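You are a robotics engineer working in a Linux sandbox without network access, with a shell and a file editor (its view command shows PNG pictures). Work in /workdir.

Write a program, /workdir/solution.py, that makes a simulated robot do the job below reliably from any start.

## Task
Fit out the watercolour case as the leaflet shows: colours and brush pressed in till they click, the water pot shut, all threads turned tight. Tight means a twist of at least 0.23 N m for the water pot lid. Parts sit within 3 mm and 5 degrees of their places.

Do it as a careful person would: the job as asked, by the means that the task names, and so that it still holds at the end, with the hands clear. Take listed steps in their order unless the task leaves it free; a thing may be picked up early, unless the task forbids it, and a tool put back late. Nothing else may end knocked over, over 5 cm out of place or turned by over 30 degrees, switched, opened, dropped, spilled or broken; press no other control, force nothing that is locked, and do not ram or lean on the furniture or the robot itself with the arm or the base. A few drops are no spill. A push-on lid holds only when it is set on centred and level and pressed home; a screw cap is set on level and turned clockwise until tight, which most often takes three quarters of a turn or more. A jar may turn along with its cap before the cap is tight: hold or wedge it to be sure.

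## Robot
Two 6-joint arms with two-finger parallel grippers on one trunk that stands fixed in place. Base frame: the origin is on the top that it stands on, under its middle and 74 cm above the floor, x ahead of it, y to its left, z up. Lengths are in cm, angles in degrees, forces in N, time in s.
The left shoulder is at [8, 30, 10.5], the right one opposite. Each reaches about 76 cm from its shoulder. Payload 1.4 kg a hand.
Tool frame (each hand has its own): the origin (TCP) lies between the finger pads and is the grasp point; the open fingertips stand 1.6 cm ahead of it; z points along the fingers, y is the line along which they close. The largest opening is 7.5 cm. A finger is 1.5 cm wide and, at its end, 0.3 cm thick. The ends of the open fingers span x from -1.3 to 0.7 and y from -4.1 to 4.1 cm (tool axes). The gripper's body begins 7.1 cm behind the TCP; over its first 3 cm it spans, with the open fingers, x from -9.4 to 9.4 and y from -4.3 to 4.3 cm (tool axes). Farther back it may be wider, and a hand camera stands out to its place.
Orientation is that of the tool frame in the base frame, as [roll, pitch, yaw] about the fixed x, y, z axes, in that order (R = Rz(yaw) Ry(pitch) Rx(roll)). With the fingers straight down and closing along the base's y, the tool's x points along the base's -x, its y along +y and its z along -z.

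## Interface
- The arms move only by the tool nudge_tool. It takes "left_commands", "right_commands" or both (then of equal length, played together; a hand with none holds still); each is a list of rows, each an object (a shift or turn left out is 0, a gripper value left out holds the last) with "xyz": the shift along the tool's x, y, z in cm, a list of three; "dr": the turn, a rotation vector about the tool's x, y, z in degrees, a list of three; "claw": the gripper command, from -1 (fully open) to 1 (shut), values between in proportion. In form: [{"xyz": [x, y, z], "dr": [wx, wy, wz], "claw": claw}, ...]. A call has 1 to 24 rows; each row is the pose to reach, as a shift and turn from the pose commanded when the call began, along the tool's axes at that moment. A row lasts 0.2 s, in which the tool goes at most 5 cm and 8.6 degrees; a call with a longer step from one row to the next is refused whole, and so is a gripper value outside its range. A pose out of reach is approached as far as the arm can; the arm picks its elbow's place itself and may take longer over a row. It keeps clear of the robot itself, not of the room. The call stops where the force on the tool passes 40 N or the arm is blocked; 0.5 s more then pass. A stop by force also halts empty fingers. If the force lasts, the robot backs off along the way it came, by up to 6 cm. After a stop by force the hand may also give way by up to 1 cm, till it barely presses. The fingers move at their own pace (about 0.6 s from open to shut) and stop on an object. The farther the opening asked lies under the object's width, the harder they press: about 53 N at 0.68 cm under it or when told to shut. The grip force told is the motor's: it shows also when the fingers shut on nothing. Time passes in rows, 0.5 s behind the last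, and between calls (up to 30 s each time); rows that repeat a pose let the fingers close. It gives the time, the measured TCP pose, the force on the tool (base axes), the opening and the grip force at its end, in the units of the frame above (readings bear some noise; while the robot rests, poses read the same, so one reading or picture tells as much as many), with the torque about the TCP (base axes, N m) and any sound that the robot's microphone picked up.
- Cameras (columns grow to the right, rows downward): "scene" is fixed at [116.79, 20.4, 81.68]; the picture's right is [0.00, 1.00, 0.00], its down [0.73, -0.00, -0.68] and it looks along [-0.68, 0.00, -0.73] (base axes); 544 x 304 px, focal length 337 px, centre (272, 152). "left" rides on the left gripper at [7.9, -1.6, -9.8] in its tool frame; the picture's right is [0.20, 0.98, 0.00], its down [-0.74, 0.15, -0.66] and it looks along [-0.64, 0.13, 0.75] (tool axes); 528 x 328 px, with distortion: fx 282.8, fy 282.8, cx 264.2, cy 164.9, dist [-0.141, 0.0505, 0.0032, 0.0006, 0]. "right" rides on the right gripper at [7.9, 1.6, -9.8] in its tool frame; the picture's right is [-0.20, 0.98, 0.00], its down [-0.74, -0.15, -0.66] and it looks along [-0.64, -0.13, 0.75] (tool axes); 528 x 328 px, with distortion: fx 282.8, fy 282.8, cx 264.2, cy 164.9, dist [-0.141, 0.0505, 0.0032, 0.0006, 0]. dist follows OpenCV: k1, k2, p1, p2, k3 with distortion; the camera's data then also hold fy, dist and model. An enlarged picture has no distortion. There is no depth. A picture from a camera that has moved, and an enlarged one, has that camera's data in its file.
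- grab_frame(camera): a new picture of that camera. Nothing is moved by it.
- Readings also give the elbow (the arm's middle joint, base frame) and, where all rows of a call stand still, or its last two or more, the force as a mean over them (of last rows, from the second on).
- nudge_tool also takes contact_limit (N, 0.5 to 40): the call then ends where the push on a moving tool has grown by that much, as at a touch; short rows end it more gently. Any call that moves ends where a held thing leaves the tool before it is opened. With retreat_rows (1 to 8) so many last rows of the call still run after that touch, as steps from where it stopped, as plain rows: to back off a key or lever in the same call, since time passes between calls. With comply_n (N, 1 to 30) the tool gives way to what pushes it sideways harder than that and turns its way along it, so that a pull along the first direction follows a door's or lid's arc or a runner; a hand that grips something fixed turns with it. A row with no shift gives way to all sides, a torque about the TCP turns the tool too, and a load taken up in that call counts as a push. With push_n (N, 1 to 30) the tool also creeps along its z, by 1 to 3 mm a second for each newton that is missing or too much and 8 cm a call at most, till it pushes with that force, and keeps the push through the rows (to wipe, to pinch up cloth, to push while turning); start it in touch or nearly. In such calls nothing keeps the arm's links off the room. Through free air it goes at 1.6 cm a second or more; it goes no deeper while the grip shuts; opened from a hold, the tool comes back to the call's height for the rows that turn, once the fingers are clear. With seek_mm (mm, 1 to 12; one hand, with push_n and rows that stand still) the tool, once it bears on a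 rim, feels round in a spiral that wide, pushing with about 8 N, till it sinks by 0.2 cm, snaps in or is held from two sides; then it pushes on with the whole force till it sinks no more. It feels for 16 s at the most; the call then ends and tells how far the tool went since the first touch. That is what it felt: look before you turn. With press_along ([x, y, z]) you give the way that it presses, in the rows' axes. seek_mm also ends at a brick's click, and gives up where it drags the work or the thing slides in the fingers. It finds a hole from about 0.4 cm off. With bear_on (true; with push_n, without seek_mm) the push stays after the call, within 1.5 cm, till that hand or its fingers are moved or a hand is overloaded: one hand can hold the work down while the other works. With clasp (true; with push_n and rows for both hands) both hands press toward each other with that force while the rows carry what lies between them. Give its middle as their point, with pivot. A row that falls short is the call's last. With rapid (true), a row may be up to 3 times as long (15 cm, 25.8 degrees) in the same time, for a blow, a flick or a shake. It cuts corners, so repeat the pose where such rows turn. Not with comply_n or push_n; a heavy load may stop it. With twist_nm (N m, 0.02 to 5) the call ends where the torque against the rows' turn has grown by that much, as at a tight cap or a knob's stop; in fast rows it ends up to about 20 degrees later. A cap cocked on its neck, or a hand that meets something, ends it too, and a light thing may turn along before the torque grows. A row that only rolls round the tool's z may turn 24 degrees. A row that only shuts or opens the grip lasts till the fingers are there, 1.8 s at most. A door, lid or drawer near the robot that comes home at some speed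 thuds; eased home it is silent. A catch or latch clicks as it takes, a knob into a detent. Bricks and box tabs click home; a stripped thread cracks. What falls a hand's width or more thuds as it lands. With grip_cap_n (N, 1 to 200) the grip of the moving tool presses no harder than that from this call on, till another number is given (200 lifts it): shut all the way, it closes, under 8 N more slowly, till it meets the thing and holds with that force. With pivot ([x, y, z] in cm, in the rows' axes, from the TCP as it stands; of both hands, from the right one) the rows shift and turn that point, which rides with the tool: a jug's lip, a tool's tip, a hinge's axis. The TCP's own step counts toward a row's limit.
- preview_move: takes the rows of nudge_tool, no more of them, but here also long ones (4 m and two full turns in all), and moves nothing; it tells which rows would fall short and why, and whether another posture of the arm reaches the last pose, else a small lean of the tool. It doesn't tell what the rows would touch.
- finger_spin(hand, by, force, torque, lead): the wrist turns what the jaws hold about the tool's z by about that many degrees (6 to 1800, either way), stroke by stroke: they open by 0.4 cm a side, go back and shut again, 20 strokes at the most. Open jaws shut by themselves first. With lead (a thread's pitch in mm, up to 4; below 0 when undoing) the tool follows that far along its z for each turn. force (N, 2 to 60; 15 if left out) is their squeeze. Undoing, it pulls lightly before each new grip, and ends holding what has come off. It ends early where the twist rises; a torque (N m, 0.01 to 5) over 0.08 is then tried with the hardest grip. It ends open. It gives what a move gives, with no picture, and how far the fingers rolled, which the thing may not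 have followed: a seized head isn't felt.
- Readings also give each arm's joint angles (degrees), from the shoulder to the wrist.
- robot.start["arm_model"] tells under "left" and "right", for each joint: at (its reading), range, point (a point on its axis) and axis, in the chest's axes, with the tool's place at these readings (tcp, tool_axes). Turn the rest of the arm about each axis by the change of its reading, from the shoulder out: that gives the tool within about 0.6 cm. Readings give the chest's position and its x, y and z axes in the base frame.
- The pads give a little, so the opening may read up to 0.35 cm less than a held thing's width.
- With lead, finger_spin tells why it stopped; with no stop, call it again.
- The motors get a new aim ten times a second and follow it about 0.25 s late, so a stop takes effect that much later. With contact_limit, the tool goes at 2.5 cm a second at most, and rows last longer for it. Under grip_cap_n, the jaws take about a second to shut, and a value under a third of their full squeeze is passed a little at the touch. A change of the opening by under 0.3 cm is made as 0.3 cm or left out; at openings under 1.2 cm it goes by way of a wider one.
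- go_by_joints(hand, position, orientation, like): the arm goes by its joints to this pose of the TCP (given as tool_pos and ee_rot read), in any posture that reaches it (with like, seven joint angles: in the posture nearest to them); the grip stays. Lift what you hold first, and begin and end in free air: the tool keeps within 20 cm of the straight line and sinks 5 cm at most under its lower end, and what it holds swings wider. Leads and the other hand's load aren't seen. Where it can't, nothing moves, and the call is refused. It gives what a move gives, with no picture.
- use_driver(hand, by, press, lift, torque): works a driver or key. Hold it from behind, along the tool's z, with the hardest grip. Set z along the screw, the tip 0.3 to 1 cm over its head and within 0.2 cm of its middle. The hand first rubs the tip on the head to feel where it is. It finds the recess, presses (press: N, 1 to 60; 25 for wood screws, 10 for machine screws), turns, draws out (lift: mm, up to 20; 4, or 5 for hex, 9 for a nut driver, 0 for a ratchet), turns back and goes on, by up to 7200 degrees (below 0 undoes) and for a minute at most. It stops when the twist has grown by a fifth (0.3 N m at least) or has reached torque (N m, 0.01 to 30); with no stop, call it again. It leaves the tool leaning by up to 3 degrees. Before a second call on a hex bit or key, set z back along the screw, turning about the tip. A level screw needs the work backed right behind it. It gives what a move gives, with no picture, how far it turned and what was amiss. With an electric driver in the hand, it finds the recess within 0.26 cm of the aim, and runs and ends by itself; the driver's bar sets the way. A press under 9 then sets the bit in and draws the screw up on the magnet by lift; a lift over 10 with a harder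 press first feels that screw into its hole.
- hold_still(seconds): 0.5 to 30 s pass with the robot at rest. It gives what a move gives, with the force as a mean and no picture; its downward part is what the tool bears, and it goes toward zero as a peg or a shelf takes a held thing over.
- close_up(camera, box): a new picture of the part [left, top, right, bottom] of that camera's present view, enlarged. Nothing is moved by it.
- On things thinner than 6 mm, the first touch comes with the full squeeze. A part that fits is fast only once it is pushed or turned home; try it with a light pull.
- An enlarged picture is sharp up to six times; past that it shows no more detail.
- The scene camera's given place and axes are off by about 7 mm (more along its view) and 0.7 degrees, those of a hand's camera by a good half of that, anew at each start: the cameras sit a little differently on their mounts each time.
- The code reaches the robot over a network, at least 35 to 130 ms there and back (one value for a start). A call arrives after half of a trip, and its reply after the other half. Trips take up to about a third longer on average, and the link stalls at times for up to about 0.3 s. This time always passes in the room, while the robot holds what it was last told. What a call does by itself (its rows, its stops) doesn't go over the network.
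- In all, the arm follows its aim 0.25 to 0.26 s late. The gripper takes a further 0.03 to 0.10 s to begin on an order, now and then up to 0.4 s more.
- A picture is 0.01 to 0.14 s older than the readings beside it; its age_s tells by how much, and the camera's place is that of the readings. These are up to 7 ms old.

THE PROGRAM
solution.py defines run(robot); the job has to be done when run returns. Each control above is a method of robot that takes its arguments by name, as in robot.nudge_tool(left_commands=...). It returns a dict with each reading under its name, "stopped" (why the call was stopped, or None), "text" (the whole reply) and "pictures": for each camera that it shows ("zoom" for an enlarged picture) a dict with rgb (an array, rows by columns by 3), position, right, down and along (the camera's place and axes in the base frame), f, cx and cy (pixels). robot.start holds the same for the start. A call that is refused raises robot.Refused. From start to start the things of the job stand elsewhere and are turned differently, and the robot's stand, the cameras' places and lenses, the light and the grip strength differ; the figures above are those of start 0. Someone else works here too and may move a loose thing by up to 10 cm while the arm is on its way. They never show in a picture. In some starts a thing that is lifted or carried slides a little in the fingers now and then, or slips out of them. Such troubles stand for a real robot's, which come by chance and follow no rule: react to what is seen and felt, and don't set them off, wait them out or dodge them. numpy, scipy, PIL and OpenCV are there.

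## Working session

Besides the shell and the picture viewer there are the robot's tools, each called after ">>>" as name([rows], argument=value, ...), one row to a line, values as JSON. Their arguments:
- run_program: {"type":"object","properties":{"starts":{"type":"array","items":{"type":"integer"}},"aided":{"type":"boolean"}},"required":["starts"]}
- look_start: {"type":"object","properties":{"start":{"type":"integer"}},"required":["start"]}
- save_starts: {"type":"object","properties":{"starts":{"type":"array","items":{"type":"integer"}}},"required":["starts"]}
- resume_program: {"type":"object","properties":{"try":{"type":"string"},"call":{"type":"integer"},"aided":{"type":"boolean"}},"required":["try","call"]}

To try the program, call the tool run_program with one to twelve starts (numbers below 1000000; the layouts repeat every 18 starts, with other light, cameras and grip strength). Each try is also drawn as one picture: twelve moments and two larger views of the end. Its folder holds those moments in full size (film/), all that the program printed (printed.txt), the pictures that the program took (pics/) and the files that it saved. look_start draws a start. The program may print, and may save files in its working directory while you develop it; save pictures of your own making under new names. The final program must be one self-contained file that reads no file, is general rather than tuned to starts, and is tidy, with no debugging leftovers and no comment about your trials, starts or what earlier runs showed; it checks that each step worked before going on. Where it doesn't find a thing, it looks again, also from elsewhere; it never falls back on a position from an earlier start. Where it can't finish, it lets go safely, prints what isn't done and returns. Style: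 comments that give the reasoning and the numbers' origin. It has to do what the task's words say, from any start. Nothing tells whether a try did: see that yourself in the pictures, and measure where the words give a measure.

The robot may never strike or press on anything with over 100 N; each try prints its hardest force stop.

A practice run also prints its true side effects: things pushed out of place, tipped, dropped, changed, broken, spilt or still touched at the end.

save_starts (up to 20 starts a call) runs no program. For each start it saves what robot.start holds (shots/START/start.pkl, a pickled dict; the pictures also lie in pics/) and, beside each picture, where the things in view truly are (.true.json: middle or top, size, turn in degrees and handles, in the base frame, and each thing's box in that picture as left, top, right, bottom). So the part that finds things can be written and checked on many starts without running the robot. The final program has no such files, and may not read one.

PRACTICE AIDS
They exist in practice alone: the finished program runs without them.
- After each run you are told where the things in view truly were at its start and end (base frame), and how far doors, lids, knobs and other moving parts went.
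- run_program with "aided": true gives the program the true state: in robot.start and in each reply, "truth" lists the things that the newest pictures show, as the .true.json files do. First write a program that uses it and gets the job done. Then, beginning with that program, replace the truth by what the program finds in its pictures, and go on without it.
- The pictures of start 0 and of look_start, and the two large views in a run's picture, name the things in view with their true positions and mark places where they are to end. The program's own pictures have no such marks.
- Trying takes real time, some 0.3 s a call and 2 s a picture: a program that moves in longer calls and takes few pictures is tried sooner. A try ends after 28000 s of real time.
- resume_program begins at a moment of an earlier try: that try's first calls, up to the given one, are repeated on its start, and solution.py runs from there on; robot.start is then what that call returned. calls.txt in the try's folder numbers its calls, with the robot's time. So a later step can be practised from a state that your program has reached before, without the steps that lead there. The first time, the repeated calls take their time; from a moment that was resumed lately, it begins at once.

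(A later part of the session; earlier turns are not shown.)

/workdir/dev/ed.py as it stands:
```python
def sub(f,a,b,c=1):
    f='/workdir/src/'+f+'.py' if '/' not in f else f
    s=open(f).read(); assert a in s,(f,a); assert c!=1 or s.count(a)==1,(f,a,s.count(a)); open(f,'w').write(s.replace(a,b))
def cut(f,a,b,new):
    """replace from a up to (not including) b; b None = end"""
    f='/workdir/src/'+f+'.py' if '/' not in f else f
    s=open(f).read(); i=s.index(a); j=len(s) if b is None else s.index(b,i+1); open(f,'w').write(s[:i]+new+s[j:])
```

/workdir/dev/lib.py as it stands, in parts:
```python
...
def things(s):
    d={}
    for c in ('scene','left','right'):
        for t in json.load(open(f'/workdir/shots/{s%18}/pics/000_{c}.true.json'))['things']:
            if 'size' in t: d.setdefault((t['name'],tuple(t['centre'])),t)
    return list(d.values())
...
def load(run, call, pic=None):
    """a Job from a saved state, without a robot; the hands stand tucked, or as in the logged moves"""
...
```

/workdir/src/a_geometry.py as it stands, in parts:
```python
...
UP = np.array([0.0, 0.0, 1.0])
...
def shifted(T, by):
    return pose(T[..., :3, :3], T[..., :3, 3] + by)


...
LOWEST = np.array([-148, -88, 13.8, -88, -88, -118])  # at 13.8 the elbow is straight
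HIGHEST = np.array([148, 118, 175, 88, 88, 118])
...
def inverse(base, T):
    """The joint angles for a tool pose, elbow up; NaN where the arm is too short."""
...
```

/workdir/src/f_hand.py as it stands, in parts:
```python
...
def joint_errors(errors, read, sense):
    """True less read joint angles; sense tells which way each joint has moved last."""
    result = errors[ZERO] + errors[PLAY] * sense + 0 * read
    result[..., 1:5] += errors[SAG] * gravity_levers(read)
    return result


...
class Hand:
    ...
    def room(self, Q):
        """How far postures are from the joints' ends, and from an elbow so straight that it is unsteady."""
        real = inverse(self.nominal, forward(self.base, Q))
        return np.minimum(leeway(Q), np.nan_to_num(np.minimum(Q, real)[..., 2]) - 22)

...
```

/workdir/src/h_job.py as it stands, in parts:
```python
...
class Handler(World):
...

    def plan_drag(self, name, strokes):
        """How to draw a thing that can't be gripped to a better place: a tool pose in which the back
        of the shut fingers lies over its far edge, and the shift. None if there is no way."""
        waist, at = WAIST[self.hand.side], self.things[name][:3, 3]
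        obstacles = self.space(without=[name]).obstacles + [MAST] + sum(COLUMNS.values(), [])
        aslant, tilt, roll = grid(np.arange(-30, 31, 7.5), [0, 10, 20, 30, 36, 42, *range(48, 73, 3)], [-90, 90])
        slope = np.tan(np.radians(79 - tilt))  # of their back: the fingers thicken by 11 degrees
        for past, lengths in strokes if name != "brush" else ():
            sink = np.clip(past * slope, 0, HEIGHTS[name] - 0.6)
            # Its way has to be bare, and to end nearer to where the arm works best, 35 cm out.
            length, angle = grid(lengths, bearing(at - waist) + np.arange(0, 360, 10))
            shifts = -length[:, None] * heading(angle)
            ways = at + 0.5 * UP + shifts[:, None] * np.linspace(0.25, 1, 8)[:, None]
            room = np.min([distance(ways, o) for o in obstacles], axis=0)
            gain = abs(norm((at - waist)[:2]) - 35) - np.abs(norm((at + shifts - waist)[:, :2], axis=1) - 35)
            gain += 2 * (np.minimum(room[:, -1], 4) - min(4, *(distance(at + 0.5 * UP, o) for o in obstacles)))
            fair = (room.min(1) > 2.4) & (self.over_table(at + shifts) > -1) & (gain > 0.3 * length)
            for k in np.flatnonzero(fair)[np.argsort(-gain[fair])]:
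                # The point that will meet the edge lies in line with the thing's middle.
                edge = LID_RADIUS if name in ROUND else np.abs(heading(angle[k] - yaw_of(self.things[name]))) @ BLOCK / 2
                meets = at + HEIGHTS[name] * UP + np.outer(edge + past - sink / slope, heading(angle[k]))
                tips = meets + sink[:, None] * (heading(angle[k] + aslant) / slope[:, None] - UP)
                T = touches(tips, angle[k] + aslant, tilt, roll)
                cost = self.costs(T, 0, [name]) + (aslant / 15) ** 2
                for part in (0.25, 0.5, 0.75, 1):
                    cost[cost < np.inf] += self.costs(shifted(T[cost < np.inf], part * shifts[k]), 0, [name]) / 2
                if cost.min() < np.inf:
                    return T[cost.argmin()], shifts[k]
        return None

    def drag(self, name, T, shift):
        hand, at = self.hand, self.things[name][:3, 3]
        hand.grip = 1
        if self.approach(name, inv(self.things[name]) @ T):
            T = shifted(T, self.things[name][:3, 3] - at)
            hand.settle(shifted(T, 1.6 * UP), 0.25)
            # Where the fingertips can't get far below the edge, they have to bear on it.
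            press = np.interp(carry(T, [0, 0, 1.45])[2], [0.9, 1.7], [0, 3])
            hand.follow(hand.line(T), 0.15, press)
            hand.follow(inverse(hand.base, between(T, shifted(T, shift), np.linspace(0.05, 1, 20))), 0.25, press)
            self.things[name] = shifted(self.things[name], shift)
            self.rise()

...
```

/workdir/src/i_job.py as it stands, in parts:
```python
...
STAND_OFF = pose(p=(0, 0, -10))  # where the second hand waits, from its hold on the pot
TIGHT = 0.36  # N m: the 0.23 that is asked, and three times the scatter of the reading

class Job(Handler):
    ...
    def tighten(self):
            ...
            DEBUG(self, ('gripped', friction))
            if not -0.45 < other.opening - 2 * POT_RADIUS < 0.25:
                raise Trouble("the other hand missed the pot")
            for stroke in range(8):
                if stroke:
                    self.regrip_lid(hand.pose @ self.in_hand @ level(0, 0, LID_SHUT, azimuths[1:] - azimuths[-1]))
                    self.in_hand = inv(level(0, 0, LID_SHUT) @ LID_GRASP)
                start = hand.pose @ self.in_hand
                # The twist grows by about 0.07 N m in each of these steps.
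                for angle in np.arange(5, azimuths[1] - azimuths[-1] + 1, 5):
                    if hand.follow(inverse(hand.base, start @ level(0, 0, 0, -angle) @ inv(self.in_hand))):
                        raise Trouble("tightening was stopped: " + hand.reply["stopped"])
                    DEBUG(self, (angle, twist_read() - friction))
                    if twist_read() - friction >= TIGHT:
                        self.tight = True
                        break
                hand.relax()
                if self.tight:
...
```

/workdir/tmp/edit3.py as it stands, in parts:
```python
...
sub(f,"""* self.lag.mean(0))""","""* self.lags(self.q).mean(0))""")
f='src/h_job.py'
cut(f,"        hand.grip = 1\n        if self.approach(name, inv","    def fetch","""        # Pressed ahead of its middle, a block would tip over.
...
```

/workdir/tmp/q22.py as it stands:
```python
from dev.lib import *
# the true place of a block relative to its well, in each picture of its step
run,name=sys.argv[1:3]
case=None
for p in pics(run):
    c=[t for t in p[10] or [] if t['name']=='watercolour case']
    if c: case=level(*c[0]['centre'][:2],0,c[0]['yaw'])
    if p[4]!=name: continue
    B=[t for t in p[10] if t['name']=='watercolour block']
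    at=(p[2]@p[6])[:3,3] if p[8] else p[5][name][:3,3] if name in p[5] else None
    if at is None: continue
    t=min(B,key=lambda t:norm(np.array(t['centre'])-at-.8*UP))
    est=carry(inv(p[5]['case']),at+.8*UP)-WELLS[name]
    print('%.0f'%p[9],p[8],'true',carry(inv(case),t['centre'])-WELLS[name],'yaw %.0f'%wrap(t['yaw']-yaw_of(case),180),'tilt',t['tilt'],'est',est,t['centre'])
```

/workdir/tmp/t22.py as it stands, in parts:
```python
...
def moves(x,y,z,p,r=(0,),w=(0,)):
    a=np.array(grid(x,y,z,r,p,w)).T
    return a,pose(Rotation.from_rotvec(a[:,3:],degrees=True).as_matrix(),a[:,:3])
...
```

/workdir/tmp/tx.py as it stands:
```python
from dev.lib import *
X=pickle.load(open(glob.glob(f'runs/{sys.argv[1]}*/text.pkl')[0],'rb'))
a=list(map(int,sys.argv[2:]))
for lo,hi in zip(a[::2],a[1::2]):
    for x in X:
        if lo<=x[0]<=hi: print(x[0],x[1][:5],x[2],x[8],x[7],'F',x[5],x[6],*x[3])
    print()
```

>>> resume_program(try="063_start231", call=583, aided=true)

```text
start 231: the program ran to its end; ended at 862 s after 28 calls; force stops 0; side effects: pancase lid is still touched; picture: runs/064_start231/film.png
truly, at the start (base frame, cm): watercolour case middle [48.3, 27.1, 1.5], turned 63.0 degrees; water pot middle [55.7, 50.7, 2.2], turned 52.0 degrees; watercolour block middle [37.5, 5.9, 0.8], turned 33.0 degrees; watercolour block middle [19.3, 8.9, 0.8], turned 61.0 degrees; watercolour block middle [22.9, 12.8, 0.8], turned 79.0 degrees; watercolour block middle [71.1, 35.0, 0.8], turned 64.0 degrees; watercolour block middle [25.2, 21.4, 0.8], turned 56.0 degrees; watercolour block middle [71.9, 47.0, 0.8], turned 31.0 degrees; watercolour block middle [30.2, 4.2, 0.8], turned 50.0 degrees; watercolour block middle [32.3,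 12.0, 0.8], turned 73.0 degrees; watercolour block middle [62.0, 45.7, 0.8], turned 58.0 degrees; watercolour block middle [28.8, 16.6, 0.8], turned 24.0 degrees; water pot lid middle [63.3, 58.0, 0.7], turned -149.0 degrees; travel brush middle [38.4, 39.7, 1.8], turned 40.0 degrees; watercolour leaflet middle [30.4, 53.5, 13.3], turned 47.0 degrees; brush rest middle [37.9, 39.3, 0.9], turned 40.0 degrees
truly, at the end (base frame, cm): watercolour case middle [48.3, 27.1, 1.5], turned 63.0 degrees; water pot middle [24.2, 16.6, 17.0], turned -101.0 degrees; watercolour block middle [39.4, 19.4, 1.9], turned 63.0 degrees; watercolour block middle [41.2, 22.9, 1.9], turned 63.0 degrees; watercolour block middle [43.0, 26.4, 1.9], turned -117.0 degrees; watercolour block middle [44.7, 29.8, 1.9], turned 63.0 degrees; watercolour block middle [46.5, 33.3, 1.9], turned -118.0 degrees; watercolour block middle [44.0, 17.1, 1.9], turned -118.0 degrees; watercolour block middle [45.8, 20.5, 1.9], turned -117.0 degrees; watercolour block middle [47.6, 24.0, 1.9], turned 63.0 degrees; watercolour block middle [49.4, 27.5, 1.9], turned 63.0 degrees; watercolour block middle [51.1, 31.0, 1.9], turned 63.0 degrees; water pot lid middle [23.3, 17.3, 18.8], turned -152.0 degrees; travel brush middle [53.2, 24.5, 2.7], turned 63.0 degrees; brush rest middle [37.9, 39.3, 0.9], turned 40.0 degrees; watercolour leaflet middle [28.7, 55.6, 13.3], turned 41.0 degrees
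 . 0 tighten  0.09 (z -0.11)[(-97.0, 32), (-129.0, 32)] 0.22 (z -0.28) 0.25 (z -0.28)[(-98.0, 32), (-136.0, 32)] 0.35 (z -0.40) 0.40 (z -0.47)[(-98.0, 32), (-144.0, 32)] 0.39 (z -0.46) 0.84 (z -0.90)[(-99.0, 32), (-150.0, 32)] 1.18 (z -1.18)
```

```bash
cd /workdir && cat > tmp/ed1.py <<'E'
import sys; sys.path.insert(0,'dev')
from ed import *
sub('i_job','TIGHT = 0.36  # N m: the 0.23 that is asked, and three times the scatter of the reading','TIGHT = 0.46  # N m: twice the 0.23 that is asked, as friction puts the reading off by up to 0.15')
sub('i_job','''                # The twist grows by about 0.07 N m in each of these steps.
                for angle in np.arange(5, azimuths[1] - azimuths[-1] + 1, 5):''','''                # The twist grows by about 0.06 N m in each of these steps, and by 0.3 at the thread's end.
                for angle in np.arange(4, azimuths[1] - azimuths[-1] + 1, 4):''')
E
python3 tmp/ed1.py; ./mk dev/log.py
```

```text
(no output)
```

>>> run_program(starts=[217,220,221,226,229], aided=true)

```text
start 217: the program ran to its end; ended at 718 s after 511 calls; force stops 0; side effects: none; picture: runs/065_start217/film.png
truly, at the start (base frame, cm): watercolour case middle [43.5, -33.6, 1.5], turned -60.0 degrees; water pot middle [67.0, -37.1, 2.2], turned -19.0 degrees; watercolour block middle [26.6, -23.1, 0.8], turned -65.0 degrees; watercolour block middle [27.3, -4.5, 0.8], turned -16.0 degrees; watercolour block middle [26.6, -11.5, 0.8], turned -40.0 degrees; watercolour block middle [50.1, -62.4, 0.8], turned -26.0 degrees; watercolour block middle [45.3, -11.9, 0.8], turned -53.0 degrees; watercolour block middle [58.9, -52.1, 0.8], turned -37.0 degrees; watercolour block middle [21.4, -31.7, 0.8],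 turned -26.0 degrees; watercolour block middle [31.1, -15.1, 0.8], turned -52.0 degrees; watercolour block middle [39.8, -50.9, 0.8], turned -73.0 degrees; watercolour block middle [14.9, -27.8, 0.8], turned -68.0 degrees; water pot lid middle [65.6, -55.1, 0.7], turned 152.0 degrees; travel brush middle [52.8, -22.3, 1.8], turned -46.0 degrees; etching press drive gear middle [44.0, 36.9, 7.0], turned to 0.0 degrees (shut 0.0, open 360.0); etching press roller middle [59.1, 52.0, 16.3], turned to 0.0 degrees (shut 0.0, open 360.0)
truly, at the end (base frame, cm): watercolour case middle [43.5, -33.7, 1.5], turned -60.0 degrees; water pot middle [50.8, -41.1, 3.8], turned 65.0 degrees; watercolour block middle [41.8, -22.1, 1.9], turned -60.0 degrees; watercolour block middle [43.8, -25.4, 1.9], turned -59.0 degrees; watercolour block middle [45.7, -28.8, 1.9], turned 121.0 degrees; watercolour block middle [47.7, -32.2, 1.9], turned -60.0 degrees; watercolour block middle [49.7, -35.5, 1.9], turned -60.0 degrees; watercolour block middle [37.3, -24.7, 1.9], turned -60.0 degrees; watercolour block middle [39.3, -28.1, 1.9], turned -59.0 degrees; watercolour block middle [41.3, -31.4, 1.9], turned 121.0 degrees; watercolour block middle [43.2, -34.8, 1.9], turned -60.0 degrees; watercolour block middle [45.2, -38.2, 1.9], turned -59.0 degrees; water pot lid middle [50.8, -41.1, 5.9], turned 173.0 degrees; travel brush middle [38.6, -36.4, 2.7], turned -60.0 degrees; etching press drive gear middle [44.0, 36.9, 7.0], turned to 0.0 degrees (shut 0.0, open 360.0)
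truly, parts that move: etching press drive gear turns from 0 (shut) to 360 (open) degrees: 0 at the start, 0 to 0 on the way, 0 at the end; etching press roller turns from 0 (shut) to 360 (open) degrees: 0 at the start, 0 to 0 on the way, 0 at the end

== 0 0 survey == 35 46 purple . 35 pick r43 t15 == 72 92 pink . 72 pick r54 t25 == 95 119 red . 95 pick r28 t10 == 121 157 orange . 121 pick r33 t5 == 149 189 yellow . 149 pick r22 t5 == 175 218 black . 175 drag black [ 15. -28.] t36 [9. 8.] . 178 pick r11 t5 == 206 254 brown . 206 pick r40 t5 == 232 282 green . 232 pick r29 t0 == 257 318 teal . 257 pick r16 t5 == 282 346 blue . 282 pick r58 t35 . 292 set_down blue . 299 pick r31 t0 == 319 391 brush . 319 pick r47 t20
== 340 413 ready_other_hand . 364 look_at_case 
== 366 462 shut_pot . 366 pick r62 t45 . 377 set_down pot . 384 pick r65 t45 . 397 set_down lid . 405 pick r34 t0 . 455 tighten  0.06 0.17 0.22 0.29 0.33 0.42 0.39 0.64
== 474 666 seat_pot . 474 set_down shut pot . 481 pick r31 t20 . 492 look_at_case  0.79,-0.21,0.06,-0.12
== 510 714 clear_offAll parts are in place.
calls 511 cpu 42

start 220: the program ran to its end; ended at 825 s after 589 calls; force stops 0; side effects: none; picture: runs/065_start220/film.png
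truly, at the start (base frame, cm): watercolour case middle [41.1, -40.9, 1.5], turned -48.0 degrees; water pot middle [62.4, -45.9, 2.2], turned -58.0 degrees; watercolour block middle [25.2, -27.8, 0.8], turned -57.0 degrees; watercolour block middle [19.5, -13.4, 0.8], turned -46.0 degrees; watercolour block middle [22.0, -17.1, 0.8], turned -20.0 degrees; watercolour block middle [46.0, -62.8, 0.8], turned -50.0 degrees; watercolour block middle [35.2, -18.6, 0.8], turned -35.0 degrees; watercolour block middle [63.8, -66.5, 0.8], turned -70.0 degrees; watercolour block middle [14.9, -35.7, 0.8], turned -18.0 degrees; watercolour block middle [31.0, -25.0, 0.8], turned -40.0 degrees; watercolour block middle [42.2, -60.3, 0.8], turned -46.0 degrees; watercolour block middle [15.8, -24.7, 0.8], turned -99.0 degrees; water pot lid middle [65.6, -55.9, 0.7], turned 170.0 degrees; travel brush middle [44.6, -27.9, 1.8], turned -40.0 degrees; etching press drive gear middle [44.0, 29.8, 7.0], turned to 0.0 degrees (shut 0.0, open 360.0); etching press roller middle [59.1, 45.0, 16.3], turned to 0.0 degrees (shut 0.0, open 360.0)
truly, at the end (base frame, cm): watercolour case middle [40.4, -41.0, 1.5], turned -48.0 degrees; water pot middle [49.1, -46.8, 3.8], turned -133.0 degrees; watercolour block middle [36.4, -29.9, 1.9], turned -48.0 degrees; watercolour block middle [39.0, -32.8, 1.9], turned -48.0 degrees; watercolour block middle [41.6, -35.7, 1.9], turned -48.0 degrees; watercolour block middle [44.2, -38.6, 1.9], turned -49.0 degrees; watercolour block middle [46.8, -41.6, 1.9], turned -48.0 degrees; watercolour block middle [32.6, -33.4, 1.9], turned -48.0 degrees; watercolour block middle [35.2, -36.3, 1.9], turned 132.0 degrees; watercolour block middle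 [37.8, -39.2, 1.9], turned -48.0 degrees; watercolour block middle [40.4, -42.1, 1.9], turned -48.0 degrees; watercolour block middle [43.0, -45.0, 1.9], turned 132.0 degrees; water pot lid middle [49.1, -46.8, 5.9], turned 57.0 degrees; travel brush middle [36.2, -44.6, 2.7], turned -48.0 degrees; etching press drive gear middle [44.0, 29.8, 7.0], turned to 0.0 degrees (shut 0.0, open 360.0); brush rest middle [44.1, -27.5, 0.9], turned -40.0 degrees
truly, parts that move: etching press drive gear turns from 0 (shut) to 360 (open) degrees: 0 at the start, 0 to 0 on the way, 0 at the end; etching press roller turns from 0 (shut) to 360 (open) degrees: 0 at the start, 0 to 0 on the way, 0 at the end

== 0 0 survey == 34 44 purple . 34 pick r32 t10 == 59 80 pink . 59 pick r52 t20 == 84 109 red . 84 pick r21 t5 == 107 137 orange . 107 pick r22 t0 == 130 164 yellow . 130 pick r19 t5 . 133 pick r18 t0 == 155 193 black . 155 pick r11 t15 == 179 224 brown . 179 pick r47 t15click_in: the brown doesn't go into its place
 == 221 276 green . 221 pick r26 t0 == 253 310 teal . 253 pick r11 t10 == 295 364 blue . 295 drag blue [ 64. -67.] t54 [-10.   6.] . 306 pick r56 t30 . 311 pick r62 t45 . 326 set_down blue . 334 pick r28 t0 == 356 453 brush . 356 pick r38 t5
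== 382 480 ready_other_hand . 408 look_at_case 
== 410 534 shut_pot . 410 pick r59 t35 . 419 set_down pot . 426 pick r65 t45 . 430 pick r65 t45 . 445 set_down lid . 455 pick r28 t0 . 501 tighten  0.04 0.18 0.23 0.32 0.32 0.44 0.43 0.47
== 520 732 seat_pot . 520 set_down shut pot . 527 pick r25 t15 . 537 look_at_case seat_pot: the shut pot doesn't go into its place
 . 553 set_down shut pot . 560 pick r28 t15 . 571 look_at_case  0.76,-0.09,0.19,-0.24
== 588 821 clear_offAll parts are in place.
calls 589 cpu 42

start 221: the program ran to its end; ended at 1102 s after 785 calls; force stops 0; side effects: none; picture: runs/065_start221/film.png
truly, at the start (base frame, cm): watercolour case middle [48.5, 29.7, 1.5], turned 40.0 degrees; water pot middle [58.8, 47.7, 2.2], turned 28.0 degrees; watercolour block middle [51.0, 12.9, 0.8], turned 36.0 degrees; watercolour block middle [18.1, 7.3, 0.8], turned 45.0 degrees; watercolour block middle [20.7, 11.7, 0.8], turned 61.0 degrees; watercolour block middle [71.9, 38.3, 0.8], turned 57.0 degrees; watercolour block middle [25.3, 15.3, 0.8], turned 31.0 degrees; watercolour block middle [74.6, 44.7, 0.8], turned 67.0 degrees; watercolour block middle [46.8, 7.1, 0.8], turned 46.0 degrees; watercolour block middle [37.6, 11.0, 0.8], turned 32.0 degrees; watercolour block middle [62.9, 21.7, 0.8], turned 51.0 degrees; watercolour block middle [40.8, 3.4, 0.8], turned 66.0 degrees; water pot lid middle [65.6, 40.7, 0.7], turned -142.0 degrees; travel brush middle [40.4, 38.6, 1.8], turned 37.0 degrees; brush rest middle [39.8, 38.2, 0.9], turned 37.0 degrees; watercolour leaflet middle [30.6, 54.8, 13.3], turned 35.0 degrees
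truly, at the end (base frame, cm): watercolour case middle [48.5, 29.7, 1.5], turned 40.0 degrees; water pot middle [54.6, 38.2, 3.8], turned -42.0 degrees; watercolour block middle [37.3, 26.1, 1.9], turned 39.0 degrees; watercolour block middle [40.3, 28.6, 1.9], turned -140.0 degrees; watercolour block middle [43.3, 31.1, 1.9], turned -140.0 degrees; watercolour block middle [46.3, 33.6, 1.9], turned 40.0 degrees; watercolour block middle [49.3, 36.1, 1.9], turned 40.0 degrees; watercolour block middle [40.7, 22.1, 1.9], turned 40.0 degrees; watercolour block middle [43.6, 24.6, 1.9], turned 39.0 degrees; watercolour block middle [46.6, 27.1, 1.9], turned 40.0 degrees; watercolour block middle [49.6, 29.6, 1.9], turned 40.0 degrees; watercolour block middle [52.6, 32.1, 1.9], turned 40.0 degrees; water pot lid middle [54.6, 38.2, 5.9], turned -114.0 degrees; travel brush middle [52.0, 25.4, 2.7], turned 40.0 degrees; watercolour leaflet middle [30.6, 54.8, 13.3], turned 35.0 degrees; brush rest middle [39.8, 38.2, 0.9], turned 37.0 degrees

== 0 0 survey == 35 46 purple . 35 pick r24 t15 == 71 92 pink . 71 drag pink [72. 38.] t48 [ -7. -10.] . 85 drag pink [66. 29.] t36 [-7. -4.] . 88 pick r62 t50 . 97 set_down pink . 105 pick r37 t10 == 138 185 red . 138 pick r23 t5 == 162 217 orange . 162 pick r26 t5 == 189 253 yellow . 189 pick r48 t15 . 229 press_on_top  == 240 327 black . 240 pick r45 t20 == 271 362 brown . 271 pick r58 t40 . 283 set_down brown . 292 pick r37 t15 == 316 424 green . 316 pick r37 t10 == 354 463 teal . 354 pick r47 t15 == 389 501 blue . 389 drag blue [75. 45.] t57 [ -6. -11.] . 398 drag blue [75. 45.] t60 [ -6. -11.]click_in: the way leaves the arm's reach
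 . 402 drag blue [76. 46.] t63 [-4. -7.]click_in: the way leaves the arm's reach
 . 411 drag blue [76. 46.] t63 [-4. -7.]click_in: the way leaves the arm's reach
 . 422 drag blue [76. 46.] t63 [-4. -7.] . 443 drag blue [72. 38.] t48 [ -7. -10.] . 449 drag blue [74. 39.] t60 [-8. -9.] . 468 drag blue [66. 29.] t51 [-9. -8.] . 471 drag blue [67. 31.] t48 [-7. -9.] . 482 pick r54 t30 . 485 pick r55 t30click_in: the blue doesn't go into its place
 == 528 709 blue . 547 press_on_top  == 556 739 brush . 556 pick r35 t20
== 583 768 ready_other_hand . 607 look_at_case 
== 609 816 shut_pot . 609 pick r56 t35 . 621 set_down pot . 628 drag lid [67. 41.] t48 [-10.   6.] . 638 pick r52 t25 . 641 pick r54 t30 . 652 set_down lid . 662 pick r31 t0 . 720 tighten  0.10 0.14 0.19 0.23 0.29 0.38 0.35 0.61
== 739 1037 seat_pot . 739 set_down shut pot . 746 pick r25 t25 . 761 look_at_case  0.82,-0.36,0.14,-0.07
== 783 1095 clear_offAll parts are in place.
calls 785 cpu 51

start 226: the program ran to its end; ended at 560 s after 433 calls; force stops 0; side effects: none; picture: runs/065_start226/film.png
truly, at the start (base frame, cm): watercolour case middle [21.6, -17.0, 1.5], turned -98.0 degrees; water pot middle [29.6, -38.1, 2.2], turned -82.0 degrees; watercolour block middle [13.3, 1.9, 0.8], turned -84.0 degrees; watercolour block middle [33.0, 16.5, 0.8], turned -46.0 degrees; watercolour block middle [37.1, -4.1, 0.8], turned -85.0 degrees; watercolour block middle [11.9, -46.4, 0.8], turned -63.0 degrees; watercolour block middle [34.5, 8.0, 0.8], turned -118.0 degrees; watercolour block middle [19.6, -56.1, 0.8], turned -66.0 degrees; watercolour block middle [9.0, 6.6, 0.8], turned -57.0 degrees; watercolour block middle [19.8, 5.8, 0.8], turned -61.0 degrees; watercolour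 block middle [22.7, -41.1, 0.8], turned -115.0 degrees; watercolour block middle [17.5, 11.5, 0.8], turned -127.0 degrees; water pot lid middle [32.4, -49.4, 0.7], turned 117.0 degrees; travel brush middle [35.2, -18.2, 1.8], turned -95.0 degrees; brush rest middle [35.2, -17.6, 0.9], turned -95.0 degrees; watercolour leaflet middle [54.0, -12.3, 13.3], turned -95.0 degrees
truly, at the end (base frame, cm): watercolour case middle [21.6, -17.0, 1.5], turned -97.0 degrees; water pot middle [22.8, -27.3, 3.8], turned -143.0 degrees; watercolour block middle [27.3, -6.7, 1.9], turned -97.0 degrees; watercolour block middle [26.8, -10.6, 1.9], turned -98.0 degrees; watercolour block middle [26.3, -14.4, 1.9], turned -97.0 degrees; watercolour block middle [25.8, -18.3, 1.9], turned 83.0 degrees; watercolour block middle [25.3, -22.2, 1.9], turned -98.0 degrees; watercolour block middle [22.2, -6.0, 1.9], turned 83.0 degrees; watercolour block middle [21.7, -9.9, 1.9], turned -97.0 degrees; watercolour block middle [21.2, -13.8, 1.9], turned -98.0 degrees; watercolour block middle [20.7, -17.6, 1.9], turned 83.0 degrees; watercolour block middle [20.2, -21.5, 1.9], turned -98.0 degrees; water pot lid middle [22.8, -27.3, 5.9], turned 1.0 degrees; travel brush middle [16.0, -16.1, 2.7], turned -98.0 degrees; brush rest middle [35.2, -17.6, 0.9], turned -95.0 degrees; watercolour leaflet middle [54.0, -12.3, 13.3], turned -95.0 degrees
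truly, parts that move: etching press drive gear turns from 0 (shut) to 360 (open) degrees: 0 at the start, 0 to 0 on the way, 0 at the end

== 0 0 survey == 35 42 purple . 35 pick r47 t15 == 62 76 pink . 62 pick r18 t5 == 85 106 red . 85 pick r40 t5 == 114 134 orange . 114 pick r54 t25 == 139 164 yellow . 139 pick r32 t0 == 165 196 black . 165 pick r43 t5 . 189 press_on_top  == 199 232 brown . 199 pick r20 t5 == 224 265 green . 224 pick r38 t0 == 249 290 teal . 249 pick r36 t30 == 275 316 blue . 275 pick r30 t0 == 300 348 brush . 300 pick r32 t0
== 320 366 ready_other_hand . 343 look_at_case 
== 345 414 shut_pot . 345 pick r33 t0 . 386 tighten  0.06 0.18 0.21 0.34 0.35 0.41 0.42 0.70
== 405 528 seat_pot . 405 set_down shut pot . 412 pick r28 t5 0.66,-0.04,-0.01,-0.14
== 432 558 clear_offAll parts are in place.
calls 433 cpu 38

start 229: the program ran to its end; ended at 875 s after 652 calls; force stops 0; side effects: none; picture: runs/065_start229/film.png
truly, at the start (base frame, cm): watercolour case middle [42.7, -32.5, 1.5], turned -36.0 degrees; water pot middle [63.4, -42.1, 2.2], turned -43.0 degrees; watercolour block middle [19.9, -31.9, 0.8], turned -97.0 degrees; watercolour block middle [24.6, 1.1, 0.8], turned -66.0 degrees; watercolour block middle [26.9, -10.9, 0.8], turned -20.0 degrees; watercolour block middle [49.2, -57.5, 0.8], turned -31.0 degrees; watercolour block middle [36.6, -12.8, 0.8], turned -77.0 degrees; watercolour block middle [57.4, -63.7, 0.8], turned -77.0 degrees; watercolour block middle [17.9, -26.3, 0.8], turned -41.0 degrees; watercolour block middle [27.9, -16.6, 0.8], turned -56.0 degrees; watercolour block middle [39.5, -52.5, 0.8], turned -84.0 degrees; watercolour block middle [26.9, -3.6, 0.8], turned -53.0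 degrees; water pot lid middle [64.9, -53.7, 0.7], turned 142.0 degrees; travel brush middle [59.7, -28.6, 1.8], turned -35.0 degrees; etching press drive gear middle [44.0, 36.9, 7.0], turned to 0.0 degrees (shut 0.0, open 360.0); etching press roller middle [59.1, 52.0, 16.3], turned to 0.0 degrees (shut 0.0, open 360.0)
truly, at the end (base frame, cm): watercolour case middle [42.6, -32.5, 1.5], turned -36.0 degrees; water pot middle [52.4, -36.3, 3.8], turned -149.0 degrees; watercolour block middle [36.4, -22.5, 1.9], turned -36.0 degrees; watercolour block middle [39.5, -24.8, 1.9], turned 144.0 degrees; watercolour block middle [42.7, -27.1, 1.9], turned -36.0 degrees; watercolour block middle [45.8, -29.4, 1.9], turned -36.0 degrees; watercolour block middle [49.0, -31.7, 1.9], turned 144.0 degrees; watercolour block middle [33.3, -26.7, 1.9], turned -36.0 degrees; watercolour block middle [36.5, -29.0, 1.9], turned -35.0 degrees; watercolour block middle [39.6, -31.3, 1.9], turned -36.0 degrees; watercolour block middle [42.8, -33.6, 1.9], turned -37.0 degrees; watercolour block middle [46.0, -35.9, 1.9], turned 143.0 degrees; water pot lid middle [52.4, -36.3, 5.9], turned 160.0 degrees; travel brush middle [39.2, -36.9, 2.7], turned -36.0 degrees; etching press drive gear middle [44.0, 36.9, 7.0], turned to 0.0 degrees (shut 0.0, open 360.0)
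truly, parts that move: etching press drive gear turns from 0 (shut) to 360 (open) degrees: 0 at the start, 0 to 0 on the way, 0 at the end; etching press roller turns from 0 (shut) to 360 (open) degrees: 0 at the start, 0 to 0 on the way, 0 at the end

== 0 0 survey == 35 47 purple . 35 pick r35 t10 == 69 90 pink . 69 pick r51 t20 == 109 134 red . 109 pick r29 t5 == 131 158 orange . 131 pick r36 t5 == 162 197 yellow . 162 pick r14 t5 == 188 226 black . 188 pick r34 t10click_in: the black doesn't go into its place
click_in: the black doesn't go into its place
 . 238 set_down black . 248 pick r31 t10 . 279 press_on_top  == 291 354 brown . 291 pick r40 t5 == 314 381 green . 314 pick r26 t0 == 344 413 teal . 344 pick r12 t5  . slid 355 teal [ 0.14  0.04  0.01 -0.    6.    0.  ]
 . 371 press_on_top  == 380 457 blue . 380 drag blue [ 57. -64.] t36 [-10.   7.] . 391 pick r49 t20 . 394 pick r53 t25 == 430 529 brush . 430 pick r53 t30
== 468 571 ready_other_hand . 495 look_at_case 
== 497 628 shut_pot . 497 pick r59 t40 . 509 set_down pot . 517 pick r64 t45 . 529 set_down lid . 536 pick r31 t0 . 581 tighten  0.07 0.12 0.22 0.28 0.34 0.37 0.41 0.44 0.62
== 603 815 seat_pot . 603 set_down shut pot . 610 pick r25 t20 . 621 look_at_case  0.74,-0.29,0.22,-0.29
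== 651 871 clear_offAll parts are in place.
calls 652 cpu 46
```

```bash
cd /workdir; ./py tmp/tx.py 065_start221 389 445 | cut -c1-100 | grep -v "grab_\|previ"; ./py tmp/q22.py 065_start229 black;  ./py tmp/tx.py 065_start229 204 232 | cut -c1-100 | grep -v "grab_\|previ"
```

```text
389 nudge 500.7 follow [43.66 24.81  7.93] F [1.5, -0.3, -3.0] 2.98
390 nudge 506.2 follow [67.96 35.85  6.66] F [-10.9, -0.1, -0.8] 0.0
391 nudge 510.5 follow [75.59 46.46  7.07] F [1.0, 0.0, 1.8] 0.0
392 hold_ 513.1 travel [75.57 46.49  6.83] F [0.6, 0.6, 2.3] 0.0
393 go_by 513.9 reaches [75.57 46.52  6.25] F [4.8, 1.7, 0.1] 0.0
396 nudge 520.2 follow [70.73 40.57  9.05] F [5.6, 1.8, -1.3] 0.0
397 nudge 521.5 follow [69.78 39.64 10.34] F [6.6, 1.1, -0.5] 0.0
399 nudge 525.8 follow [76.2  46.82  7.57] F [0.1, -0.3, 1.2] 0.0
402 hold_ 527.1 attempt [76.13 46.89  7.32] F [-1.4, -0.8, 2.3] 0.0
403 go_by 528.1 command [76.09 46.91  6.2 ] F [0.8, -0.5, 0.2] 0.0
404 nudge 529.9 follow [76.99 46.92  7.22] F [-0.8, 0.2, 2.9] 0.0
407 hold_ 531.1 attempt [76.91 46.92  6.79] F [-2.7, 0.1, 2.2] 0.0
408 go_by 532.4 command [76.9  46.89  6.77] F [-1.2, 0.1, 0.0] 0.0
409 nudge 534.7 follow [71.26 43.12  5.3 ] F [-0.5, 0.4, -2.6] 0.0
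410 hold_ 537.3 travel [71.29 43.07  5.44] F [-0.1, -0.3, -2.9] 0.0
412 go_by 538.7 command [71.21 43.02  5.52] F [-4.8, -2.0, -1.2] 0.0
413 nudge 540.9 follow [77.1  47.01  8.06] F [-0.1, -0.2, 2.9] 0.0
414 hold_ 543.5 travel [77.04 47.09  7.14] F [1.2, 0.4, 2.1] 0.0
415 go_by 544.3 reaches [76.99 47.12  6.68] F [5.6, 0.9, -0.4] 0.0
418 hold_ 545.5 attempt [76.99 47.12  6.68] F [4.9, 0.2, -0.3] 0.0
419 go_by 546.8 command [76.85 47.09  5.55] F [0.3, -0.6, 0.0] 0.0
420 nudge 549.8 follow [71.03 43.13  4.68] F [0.5, 0.3, -2.6] 0.0
421 hold_ 552.3 travel [71.18 43.12  5.51] F [0.7, 1.2, -3.9] 0.0
423 go_by 553.7 command [71.06 43.07  5.44] F [-4.9, -1.5, -0.6] 0.0
424 nudge 555.5 follow [76.88 46.78  7.59] F [-0.2, -0.6, 2.9] 0.0
427 nudge 558.3 follow [76.09 46.56  2.1 ] F [-9.3, -0.5, 2.1] 0.0
428 hold_ 560.9 move [76.1  46.57  2.08] F [-9.3, -1.4, 2.7] 0.0
429 go_by 561.7 command [75.98 46.53  2.08] F [-6.0, -0.6, 0.5] 0.0
430 nudge 563.1 follow [76.46 46.64  2.39] F [-2.6, -0.5, 1.2] 0.0
431 nudge 564.3 follow [76.2  46.51  3.81] F [-0.7, -0.3, -2.5] 0.0
432 hold_ 566.8 move [76.29 46.53  4.07] F [-0.9, -0.4, -2.1] 0.0
433 go_by 567.7 command [76.21 46.51  4.04] F [-3.4, -1.3, 0.2] 0.0
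434 nudge 569.6 follow [77.01 46.67  5.09] F [-0.5, -0.4, 2.0] 0.0
435 hold_ 572.2 move [76.97 46.67  4.95] F [0.4, -0.4, 1.9] 0.0
436 go_by 573.0 command [77.03 46.68  4.54] F [3.9, 0.9, -1.1] 0.0
437 nudge 574.6 follow [76.36 46.53  3.64] F [-2.3, -1.0, -2.6] 0.0
438 hold_ 577.2 move [76.39 46.54  3.77] F [-1.3, 0.2, -0.6] 0.0
439 go_by 578.0 command [76.29 46.51  3.69] F [-6.2, -1.6, -0.5] 0.0
440 nudge 579.6 follow [76.57 46.59  1.92] F [-10.0, -1.3, 4.4] 0.0
441 nudge 585.2 follow [72.82 39.91  2.02] F [9.1, 1.8, -1.7] 0.0
442 nudge 585.9 follow [72.82 39.9   2.02] F [8.9, 1.5, -1.5] 0.0
443 nudge 587.3 follow [72.91 39.88  7.23] F [-1.4, -0.3, -3.2] 0.0
444 nudge 592.8 follow [73.37 39.84  5.13] F [-5.6, -1.8, 0.3] 0.0
445 nudge 593.6 follow [73.48 39.79  5.69] F [-1.8, -1.2, -0.7] 0.0

230 None true [-34.47  14.89  -0.4 ] yaw -17 tilt 0 est [-34.5   14.93  -0.5 ] [26.9, -3.6, 0.8]
239 black true [ 0.32 -0.5   4.6 ] yaw -1 tilt 1 est [ 0.35 -0.38  4.41] [46.0, -36.5, 5.8]
246 black true [-0.03 -0.01  1.6 ] yaw 0 tilt 3 est [-0.02 -0.03  1.54] [46.0, -35.9, 2.8]
260 black true [-0.19 -0.13  5.1 ] yaw 0 tilt 3 est [-0.07  0.08  4.95] [45.8, -35.9, 6.3]
266 black true [0.19 0.03 1.7 ] yaw 0 tilt 3 est [0.07 0.1  1.6 ] [46.2, -36.0, 2.9]
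270 black true [-0.05 -0.15  1.7 ] yaw 0 tilt 3 est [-0.02 -0.03  1.61] [45.9, -36.0, 2.9]
276 black true [-0.05 -0.15  1.8 ] yaw 0 tilt 3 est [ 0.03 -0.01  1.67] [45.9, -36.0, 3.0]
295 black true [ -4.91 -13.2    4.  ] yaw 6 tilt 2 est [ -5.1  -13.33   4.22] [34.3, -43.7, 5.2]
310 None true [ -5.13 -13.24  -0.4 ] yaw 6 tilt 0 est [ -5.48 -13.5   -0.14] [34.1, -43.6, 0.8]
320 black true [-0.09  0.07  4.4 ] yaw 0 tilt 1 est [-0.03  0.18  4.36] [46.0, -35.8, 5.6]
328 black true [0.05 0.05 1.6 ] yaw 0 tilt 3 est [-0.05 -0.02  1.55] [46.1, -35.9, 2.8]
204 nudge 244.8 follow [ 45.93 -35.95   4.33] F [4.0, -1.5, -0.3] 2.08
205 nudge 245.9 follow [ 46.01 -35.93   4.47] F [1.0, -0.8, -1.7] 2.08
207 nudge 247.4 follow [ 46.4  -36.04   4.08] F [-0.1, 1.8, 5.1] 2.08
208 nudge 249.8 bear [ 46.37 -36.06   4.04] F [1.8, -0.5, 8.0] 2.08
209 nudge 255.1 bear [ 46.39 -36.25   4.01] F [-1.8, -0.7, 6.6] 2.08
210 hold_ 256.2 attempt [ 46.38 -36.25   4.01] F [-0.2, 0.3, 6.8] 2.08
211 go_by 257.1 command [ 46.41 -36.31   4.07] F [-0.4, 0.3, 2.2] 2.08
212 nudge 258.5 follow [ 46.18 -36.24   8.17] F [-0.2, 0.4, -2.6] 2.08
213 nudge 259.5 follow [ 45.9  -35.95   7.85] F [-0.2, 0.8, 1.3] 2.08
216 nudge 261.4 follow [ 46.03 -35.98   5.73] F [-0.3, 0.4, 1.7] 2.08
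217 nudge 262.5 follow [ 46.   -35.99   4.59] F [-0.2, -0.6, 2.1] 2.08
218 nudge 263.5 follow [ 45.91 -35.99   4.42] F [-6.0, 1.3, -0.5] 2.08
219 nudge 264.5 follow [ 45.87 -35.99   4.49] F [3.9, -0.4, -0.8] 2.08
220 nudge 265.6 follow [ 46.12 -36.02   4.49] F [-4.2, 0.5, -0.1] 2.08
222 nudge 267.0 follow [ 46.09 -36.13   4.53] F [1.8, 0.9, -0.1] 2.08
223 nudge 268.0 follow [ 45.83 -36.04   4.54] F [-2.2, -0.3, -1.2] 2.08
224 nudge 269.1 follow [ 45.79 -36.02   4.52] F [-4.3, 0.9, -1.6] 2.08
225 nudge 270.1 follow [ 45.89 -36.04   4.53] F [-2.0, 1.0, -1.0] 2.08
227 nudge 271.5 follow [ 46.04 -35.81   4.56] F [-4.5, 0.7, -0.6] 2.08
228 nudge 272.5 follow [ 45.69 -36.01   4.55] F [-2.8, 0.5, -2.1] 2.08
229 nudge 273.5 follow [ 45.91 -36.08   4.41] F [-4.7, 0.9, -0.6] 2.08
230 nudge 274.6 follow [ 45.93 -35.86   4.36] F [0.9, 0.1, -3.6] 2.08
231 nudge 275.6 follow [ 45.98 -36.     4.6 ] F [-1.0, 0.4, -3.7] 2.08
```

```bash
cd /workdir && cat > tmp/q45.py <<'E'
from dev.lib import *
w=load('065_start221',389); h=w.hand
print(LOWEST,HIGHEST,h.errors)
for m in pickle.load(open('runs/065_start221/moves.pkl','rb')):
    if 505<m['t']<588:
        q=m['read']+joint_errors(h.errors,m['read'],m['sense'])
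        print('%.0f'%m['t'],m['by'],'q',q.round(1),'aim',m['aims'].round(1),'miss',m['miss'].round(1))
E
./py tmp/q45.py; sed -n '/^def inverse/,/^def /p' src/a_geometry.py
```

```text
[-148.   -88.    13.8  -88.   -88.  -118. ] [148 118 175  88  88 118] [ 0.   -0.33 -0.7  -4.53  0.83  5.91  0.39  0.25  0.41  0.1  -0.15 -0.03 -0.05 -0.11 -0.15 -0.1  -0.26 -0.06  0.87  0.31  0.15  0.51 -0.04 -0.08 -0.24]
510 travel q [  12.7   74.7   24.1   24.3  -16.5 -100.5] aim [  13.    76.4   24.7   27.5  -18.4 -107.5] miss [-0.4 -0.3  1.9  0.1 -0.  -0.5]
522 travel q [   8.8   57.    40.8   39.5  -13.1 -103.5] aim [   8.3   54.1   42.3   44.9  -12.8 -110.1] miss [-0.1 -0.5  0.5 -0.5 -0.2 -0. ]
526 travel q [ 12.7  73.8  27.7  18.1 -17.  -99.7] aim [  13.2   76.2   27.6   21.7  -19.1 -104.9] miss [-0.2  0.3  1.2  0.6 -0.2 -0.4]
530 travel q [ 12.5  76.7  24.7  15.7 -17.9 -99.1] aim [  12.    79.1   24.1   19.2  -19.8 -104.1] miss [ 0.   0.3  0.8  0.5  0.  -0.2]
535 travel q [  12.1   67.5   31.6   38.6  -10.8 -101. ] aim [  11.7   65.    30.3   44.8  -10.6 -107.6] miss [-0.   0.5 -2.5  0.5 -0.2 -0. ]
541 travel q [ 12.5  76.7  23.6  15.9 -17.9 -99.1] aim [  13.1   78.2   25.9   18.3  -19.8 -104.1] miss [-0.1 -0.6  3.7 -0.7  0.  -0.2]
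550 travel q [  12.2   67.6   32.3   38.7  -10.7 -100.9] aim [  11.6   65.4   29.5   45.2  -10.6 -107.6] miss [-0.1  0.8 -3.9  0.8 -0.3 -0.2]
556 travel q [ 12.4  75.1  27.2  14.6 -17.8 -99. ] aim [  13.1   77.5   27.4   17.5  -19.8 -104.1] miss [ 0.   0.3  1.5 -0.1 -0.1 -0.3]
558 move q [ 12.3  75.7  35.4   9.5 -18.1 -99.4] aim [  11.8   78.    34.3   12.6  -19.9 -105.9] miss [ 0.   0.2 -2.2  0.1  0.1  0. ]
563 move q [ 12.3  77.4  31.7  11.  -18.1 -99.4] aim [  12.3   78.    31.9   13.8  -17.6 -105.1] miss [ 0.  -1.5  1.5  0.   0.1  0. ]
564 move q [ 12.3  73.3  38.2   7.  -17.9 -99.4] aim [  12.3   72.9   34.3   12.6  -17.6 -105. ] miss [ 0.   2.6 -5.   2.6 -0.1  0. ]
570 move q [ 12.3  76.5  30.1  10.6 -17.9 -99.4] aim [  12.4   78.    31.9   15.1  -18.6 -105. ] miss [ 0.  -0.5  3.1 -1.   0.   0. ]
575 move q [ 12.3  74.5  35.9   8.3 -17.9 -99.4] aim [  12.4   72.9   34.3   12.6  -18.8 -105. ] miss [ 0.   1.4 -2.7  1.2  0.   0. ]
580 drag q [ 12.3  77.4  33.7   8.3 -17.9 -99.4] aim [  12.4   80.1   33.9   12.4  -18.8 -104.6] miss [ 0.  -0.4  0.9 -1.3  0.   0. ]
586 drag q [   6.    60.7   66.9   -7.3  -24.  -102.8] aim [   5.3   58.7   69.1   -2.7  -25.4 -108.9] miss [-0.2 -0.   0.4 -0.8  0.3 -0. ]
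587 move q [   6.    55.8   65.1   -1.9  -24.  -102.7] aim [   6.    54.    63.5    4.3  -24.9 -108.5] miss [ 0.   1.  -0.3  0.6  0.   0. ]
def inverse(base, T):
    """The joint angles for a tool pose, elbow up; NaN where the arm is too short."""
    T = inv(base) @ T
    R = T[..., :3, :3]
    w = T[..., :3, 3] - R @ WRIST_TO_TCP
    waist = bearing(w)
    B = rot(2, -waist) @ R @ FINGERS_DOWN
    pitch = np.degrees(np.arctan2(B[..., 0, 2], B[..., 2, 2]))
    yaw = np.degrees(np.arcsin(np.clip(B[..., 1, 2], -1, 1)))
    roll = -np.degrees(np.arctan2(B[..., 1, 0], B[..., 1, 1]))
    w = (rot(2, -waist) @ w[..., None])[..., 0] - SHOULDER - rot(1, pitch) @ WRIST_LINK
    a, b = UPPER_ARM, norm(FOREARM)
    cosine = ((w ** 2).sum(-1) - a * a - b * b) / (2 * a * b)
    bend = np.arccos(np.where(np.abs(cosine) <= 1, cosine, np.nan))
    shoulder = np.degrees(np.arctan2(w[..., 0], w[..., 2])
                          - np.arctan2(b * np.sin(bend), a + b * np.cos(bend)))
    elbow = np.degrees(bend + np.arctan2(FOREARM[2], FOREARM[0]))
    return np.stack([waist, shoulder, elbow, wrap(pitch + 180 - shoulder - elbow), yaw, roll], -1)


def leeway(q):
```

```bash
cd /workdir && cat > tmp/q46.py <<'E'
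from dev.lib import *
import dev.lib, re
src=open('src/h_job.py').read()
i=src.index('    def plan_drag'); j=src.index('    def drag(')
code='class X:\n'+src[i:j].replace('''                if cost.min() < np.inf:
                    return T[cost.argmin()], shifts[k]''','''                if cost.min() < np.inf:
                    m=cost.argmin(); print('  past',past,shifts[k][:2].round(),'gain %.1f cost %.1f'%(gain[k],cost[m]),'tilt',tilt[m],'asl',aslant[m],'room %.0f'%self.hand.room(inverse(self.hand.base,shifted(T[m],4*UP))),'%.1f'%time.process_time()); N[0]+=1
                    if N[0]%7==0: break''')
dev.lib.N=[0]
exec(code,vars(dev.lib))
for run,call,n in (('065_start221',389,'blue'),('061_start216',340,'blue'),('063_start207',373,'blue')):
    w=load(run,call); print(run,w.things[n][:3,3]); dev.lib.N[0]=0
    dev.lib.X.plan_drag(w,n,w.HOOKS[:2])
E
./py tmp/q46.py
```

```text
065_start221 [74.59 44.62  0.  ]
  past 1.5 [ -6. -11.] gain 7.0 cost 19.8 tilt 57.0 asl -30.0 room 4 0.5
  past 1.5 [-4. -7.] gain 3.9 cost 18.9 tilt 57.0 asl -30.0 room 4 0.5
  past 1.5 [-4.  1.] gain 3.7 cost 17.0 tilt 60.0 asl 0.0 room 2 0.6
  past 1.5 [-2. -8.] gain 3.6 cost 21.6 tilt 60.0 asl -30.0 room 11 0.6
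  past 1.5 [-4.  1.] gain 3.4 cost 16.6 tilt 60.0 asl 15.0 room 8 0.6
  past 1.5 [-4. -0.] gain 3.0 cost 18.4 tilt 63.0 asl -7.5 room 13 0.7
  past 1.5 [-2. -3.] gain 2.6 cost 16.9 tilt 60.0 asl -15.0 room 9 0.7
  past 1.0 [ -6. -11.] gain 7.0 cost 18.9 tilt 57.0 asl -22.5 room 4 0.7
  past 1.0 [-8.  1.] gain 5.1 cost 17.1 tilt 60.0 asl 15.0 room 5 0.8
  past 1.0 [-4. -7.] gain 3.9 cost 18.1 tilt 57.0 asl -30.0 room 11 0.8
  past 1.0 [-4.  1.] gain 3.7 cost 14.5 tilt 60.0 asl 7.5 room 10 0.8
  past 1.0 [-2. -8.] gain 3.6 cost 20.8 tilt 57.0 asl -30.0 room 3 0.8
  past 1.0 [-4.  1.] gain 3.4 cost 14.7 tilt 60.0 asl 7.5 room 12 0.9
  past 1.0 [-4. -0.] gain 3.0 cost 14.8 tilt 60.0 asl 0.0 room 7 0.9
061_start216 [81.35 39.9   0.  ]
  past 1.0 [-2. -3.] gain 2.5 cost 26.1 tilt 72.0 asl -30.0 room 4 1.5
063_start207 [78.6  43.82  0.  ]
  past 1.5 [-8.  1.] gain 7.5 cost 22.0 tilt 72.0 asl 15.0 room 14 1.8
  past 1.5 [-8.  3.] gain 6.8 cost 23.1 tilt 72.0 asl 22.5 room 15 1.8
  past 1.5 [-7.  4.] gain 5.9 cost 24.7 tilt 72.0 asl 30.0 room 17 1.9
  past 1.5 [-4.  1.] gain 3.7 cost 22.0 tilt 72.0 asl 15.0 room 14 2.0
  past 1.5 [-4.  1.] gain 3.4 cost 23.1 tilt 72.0 asl 22.5 room 15 2.0
  past 1.5 [-3.  2.] gain 3.0 cost 24.7 tilt 72.0 asl 30.0 room 17 2.0
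  past 1.0 [-11.   4.] gain 10.1 cost 20.7 tilt 66.0 asl 22.5 room 7 2.2
```

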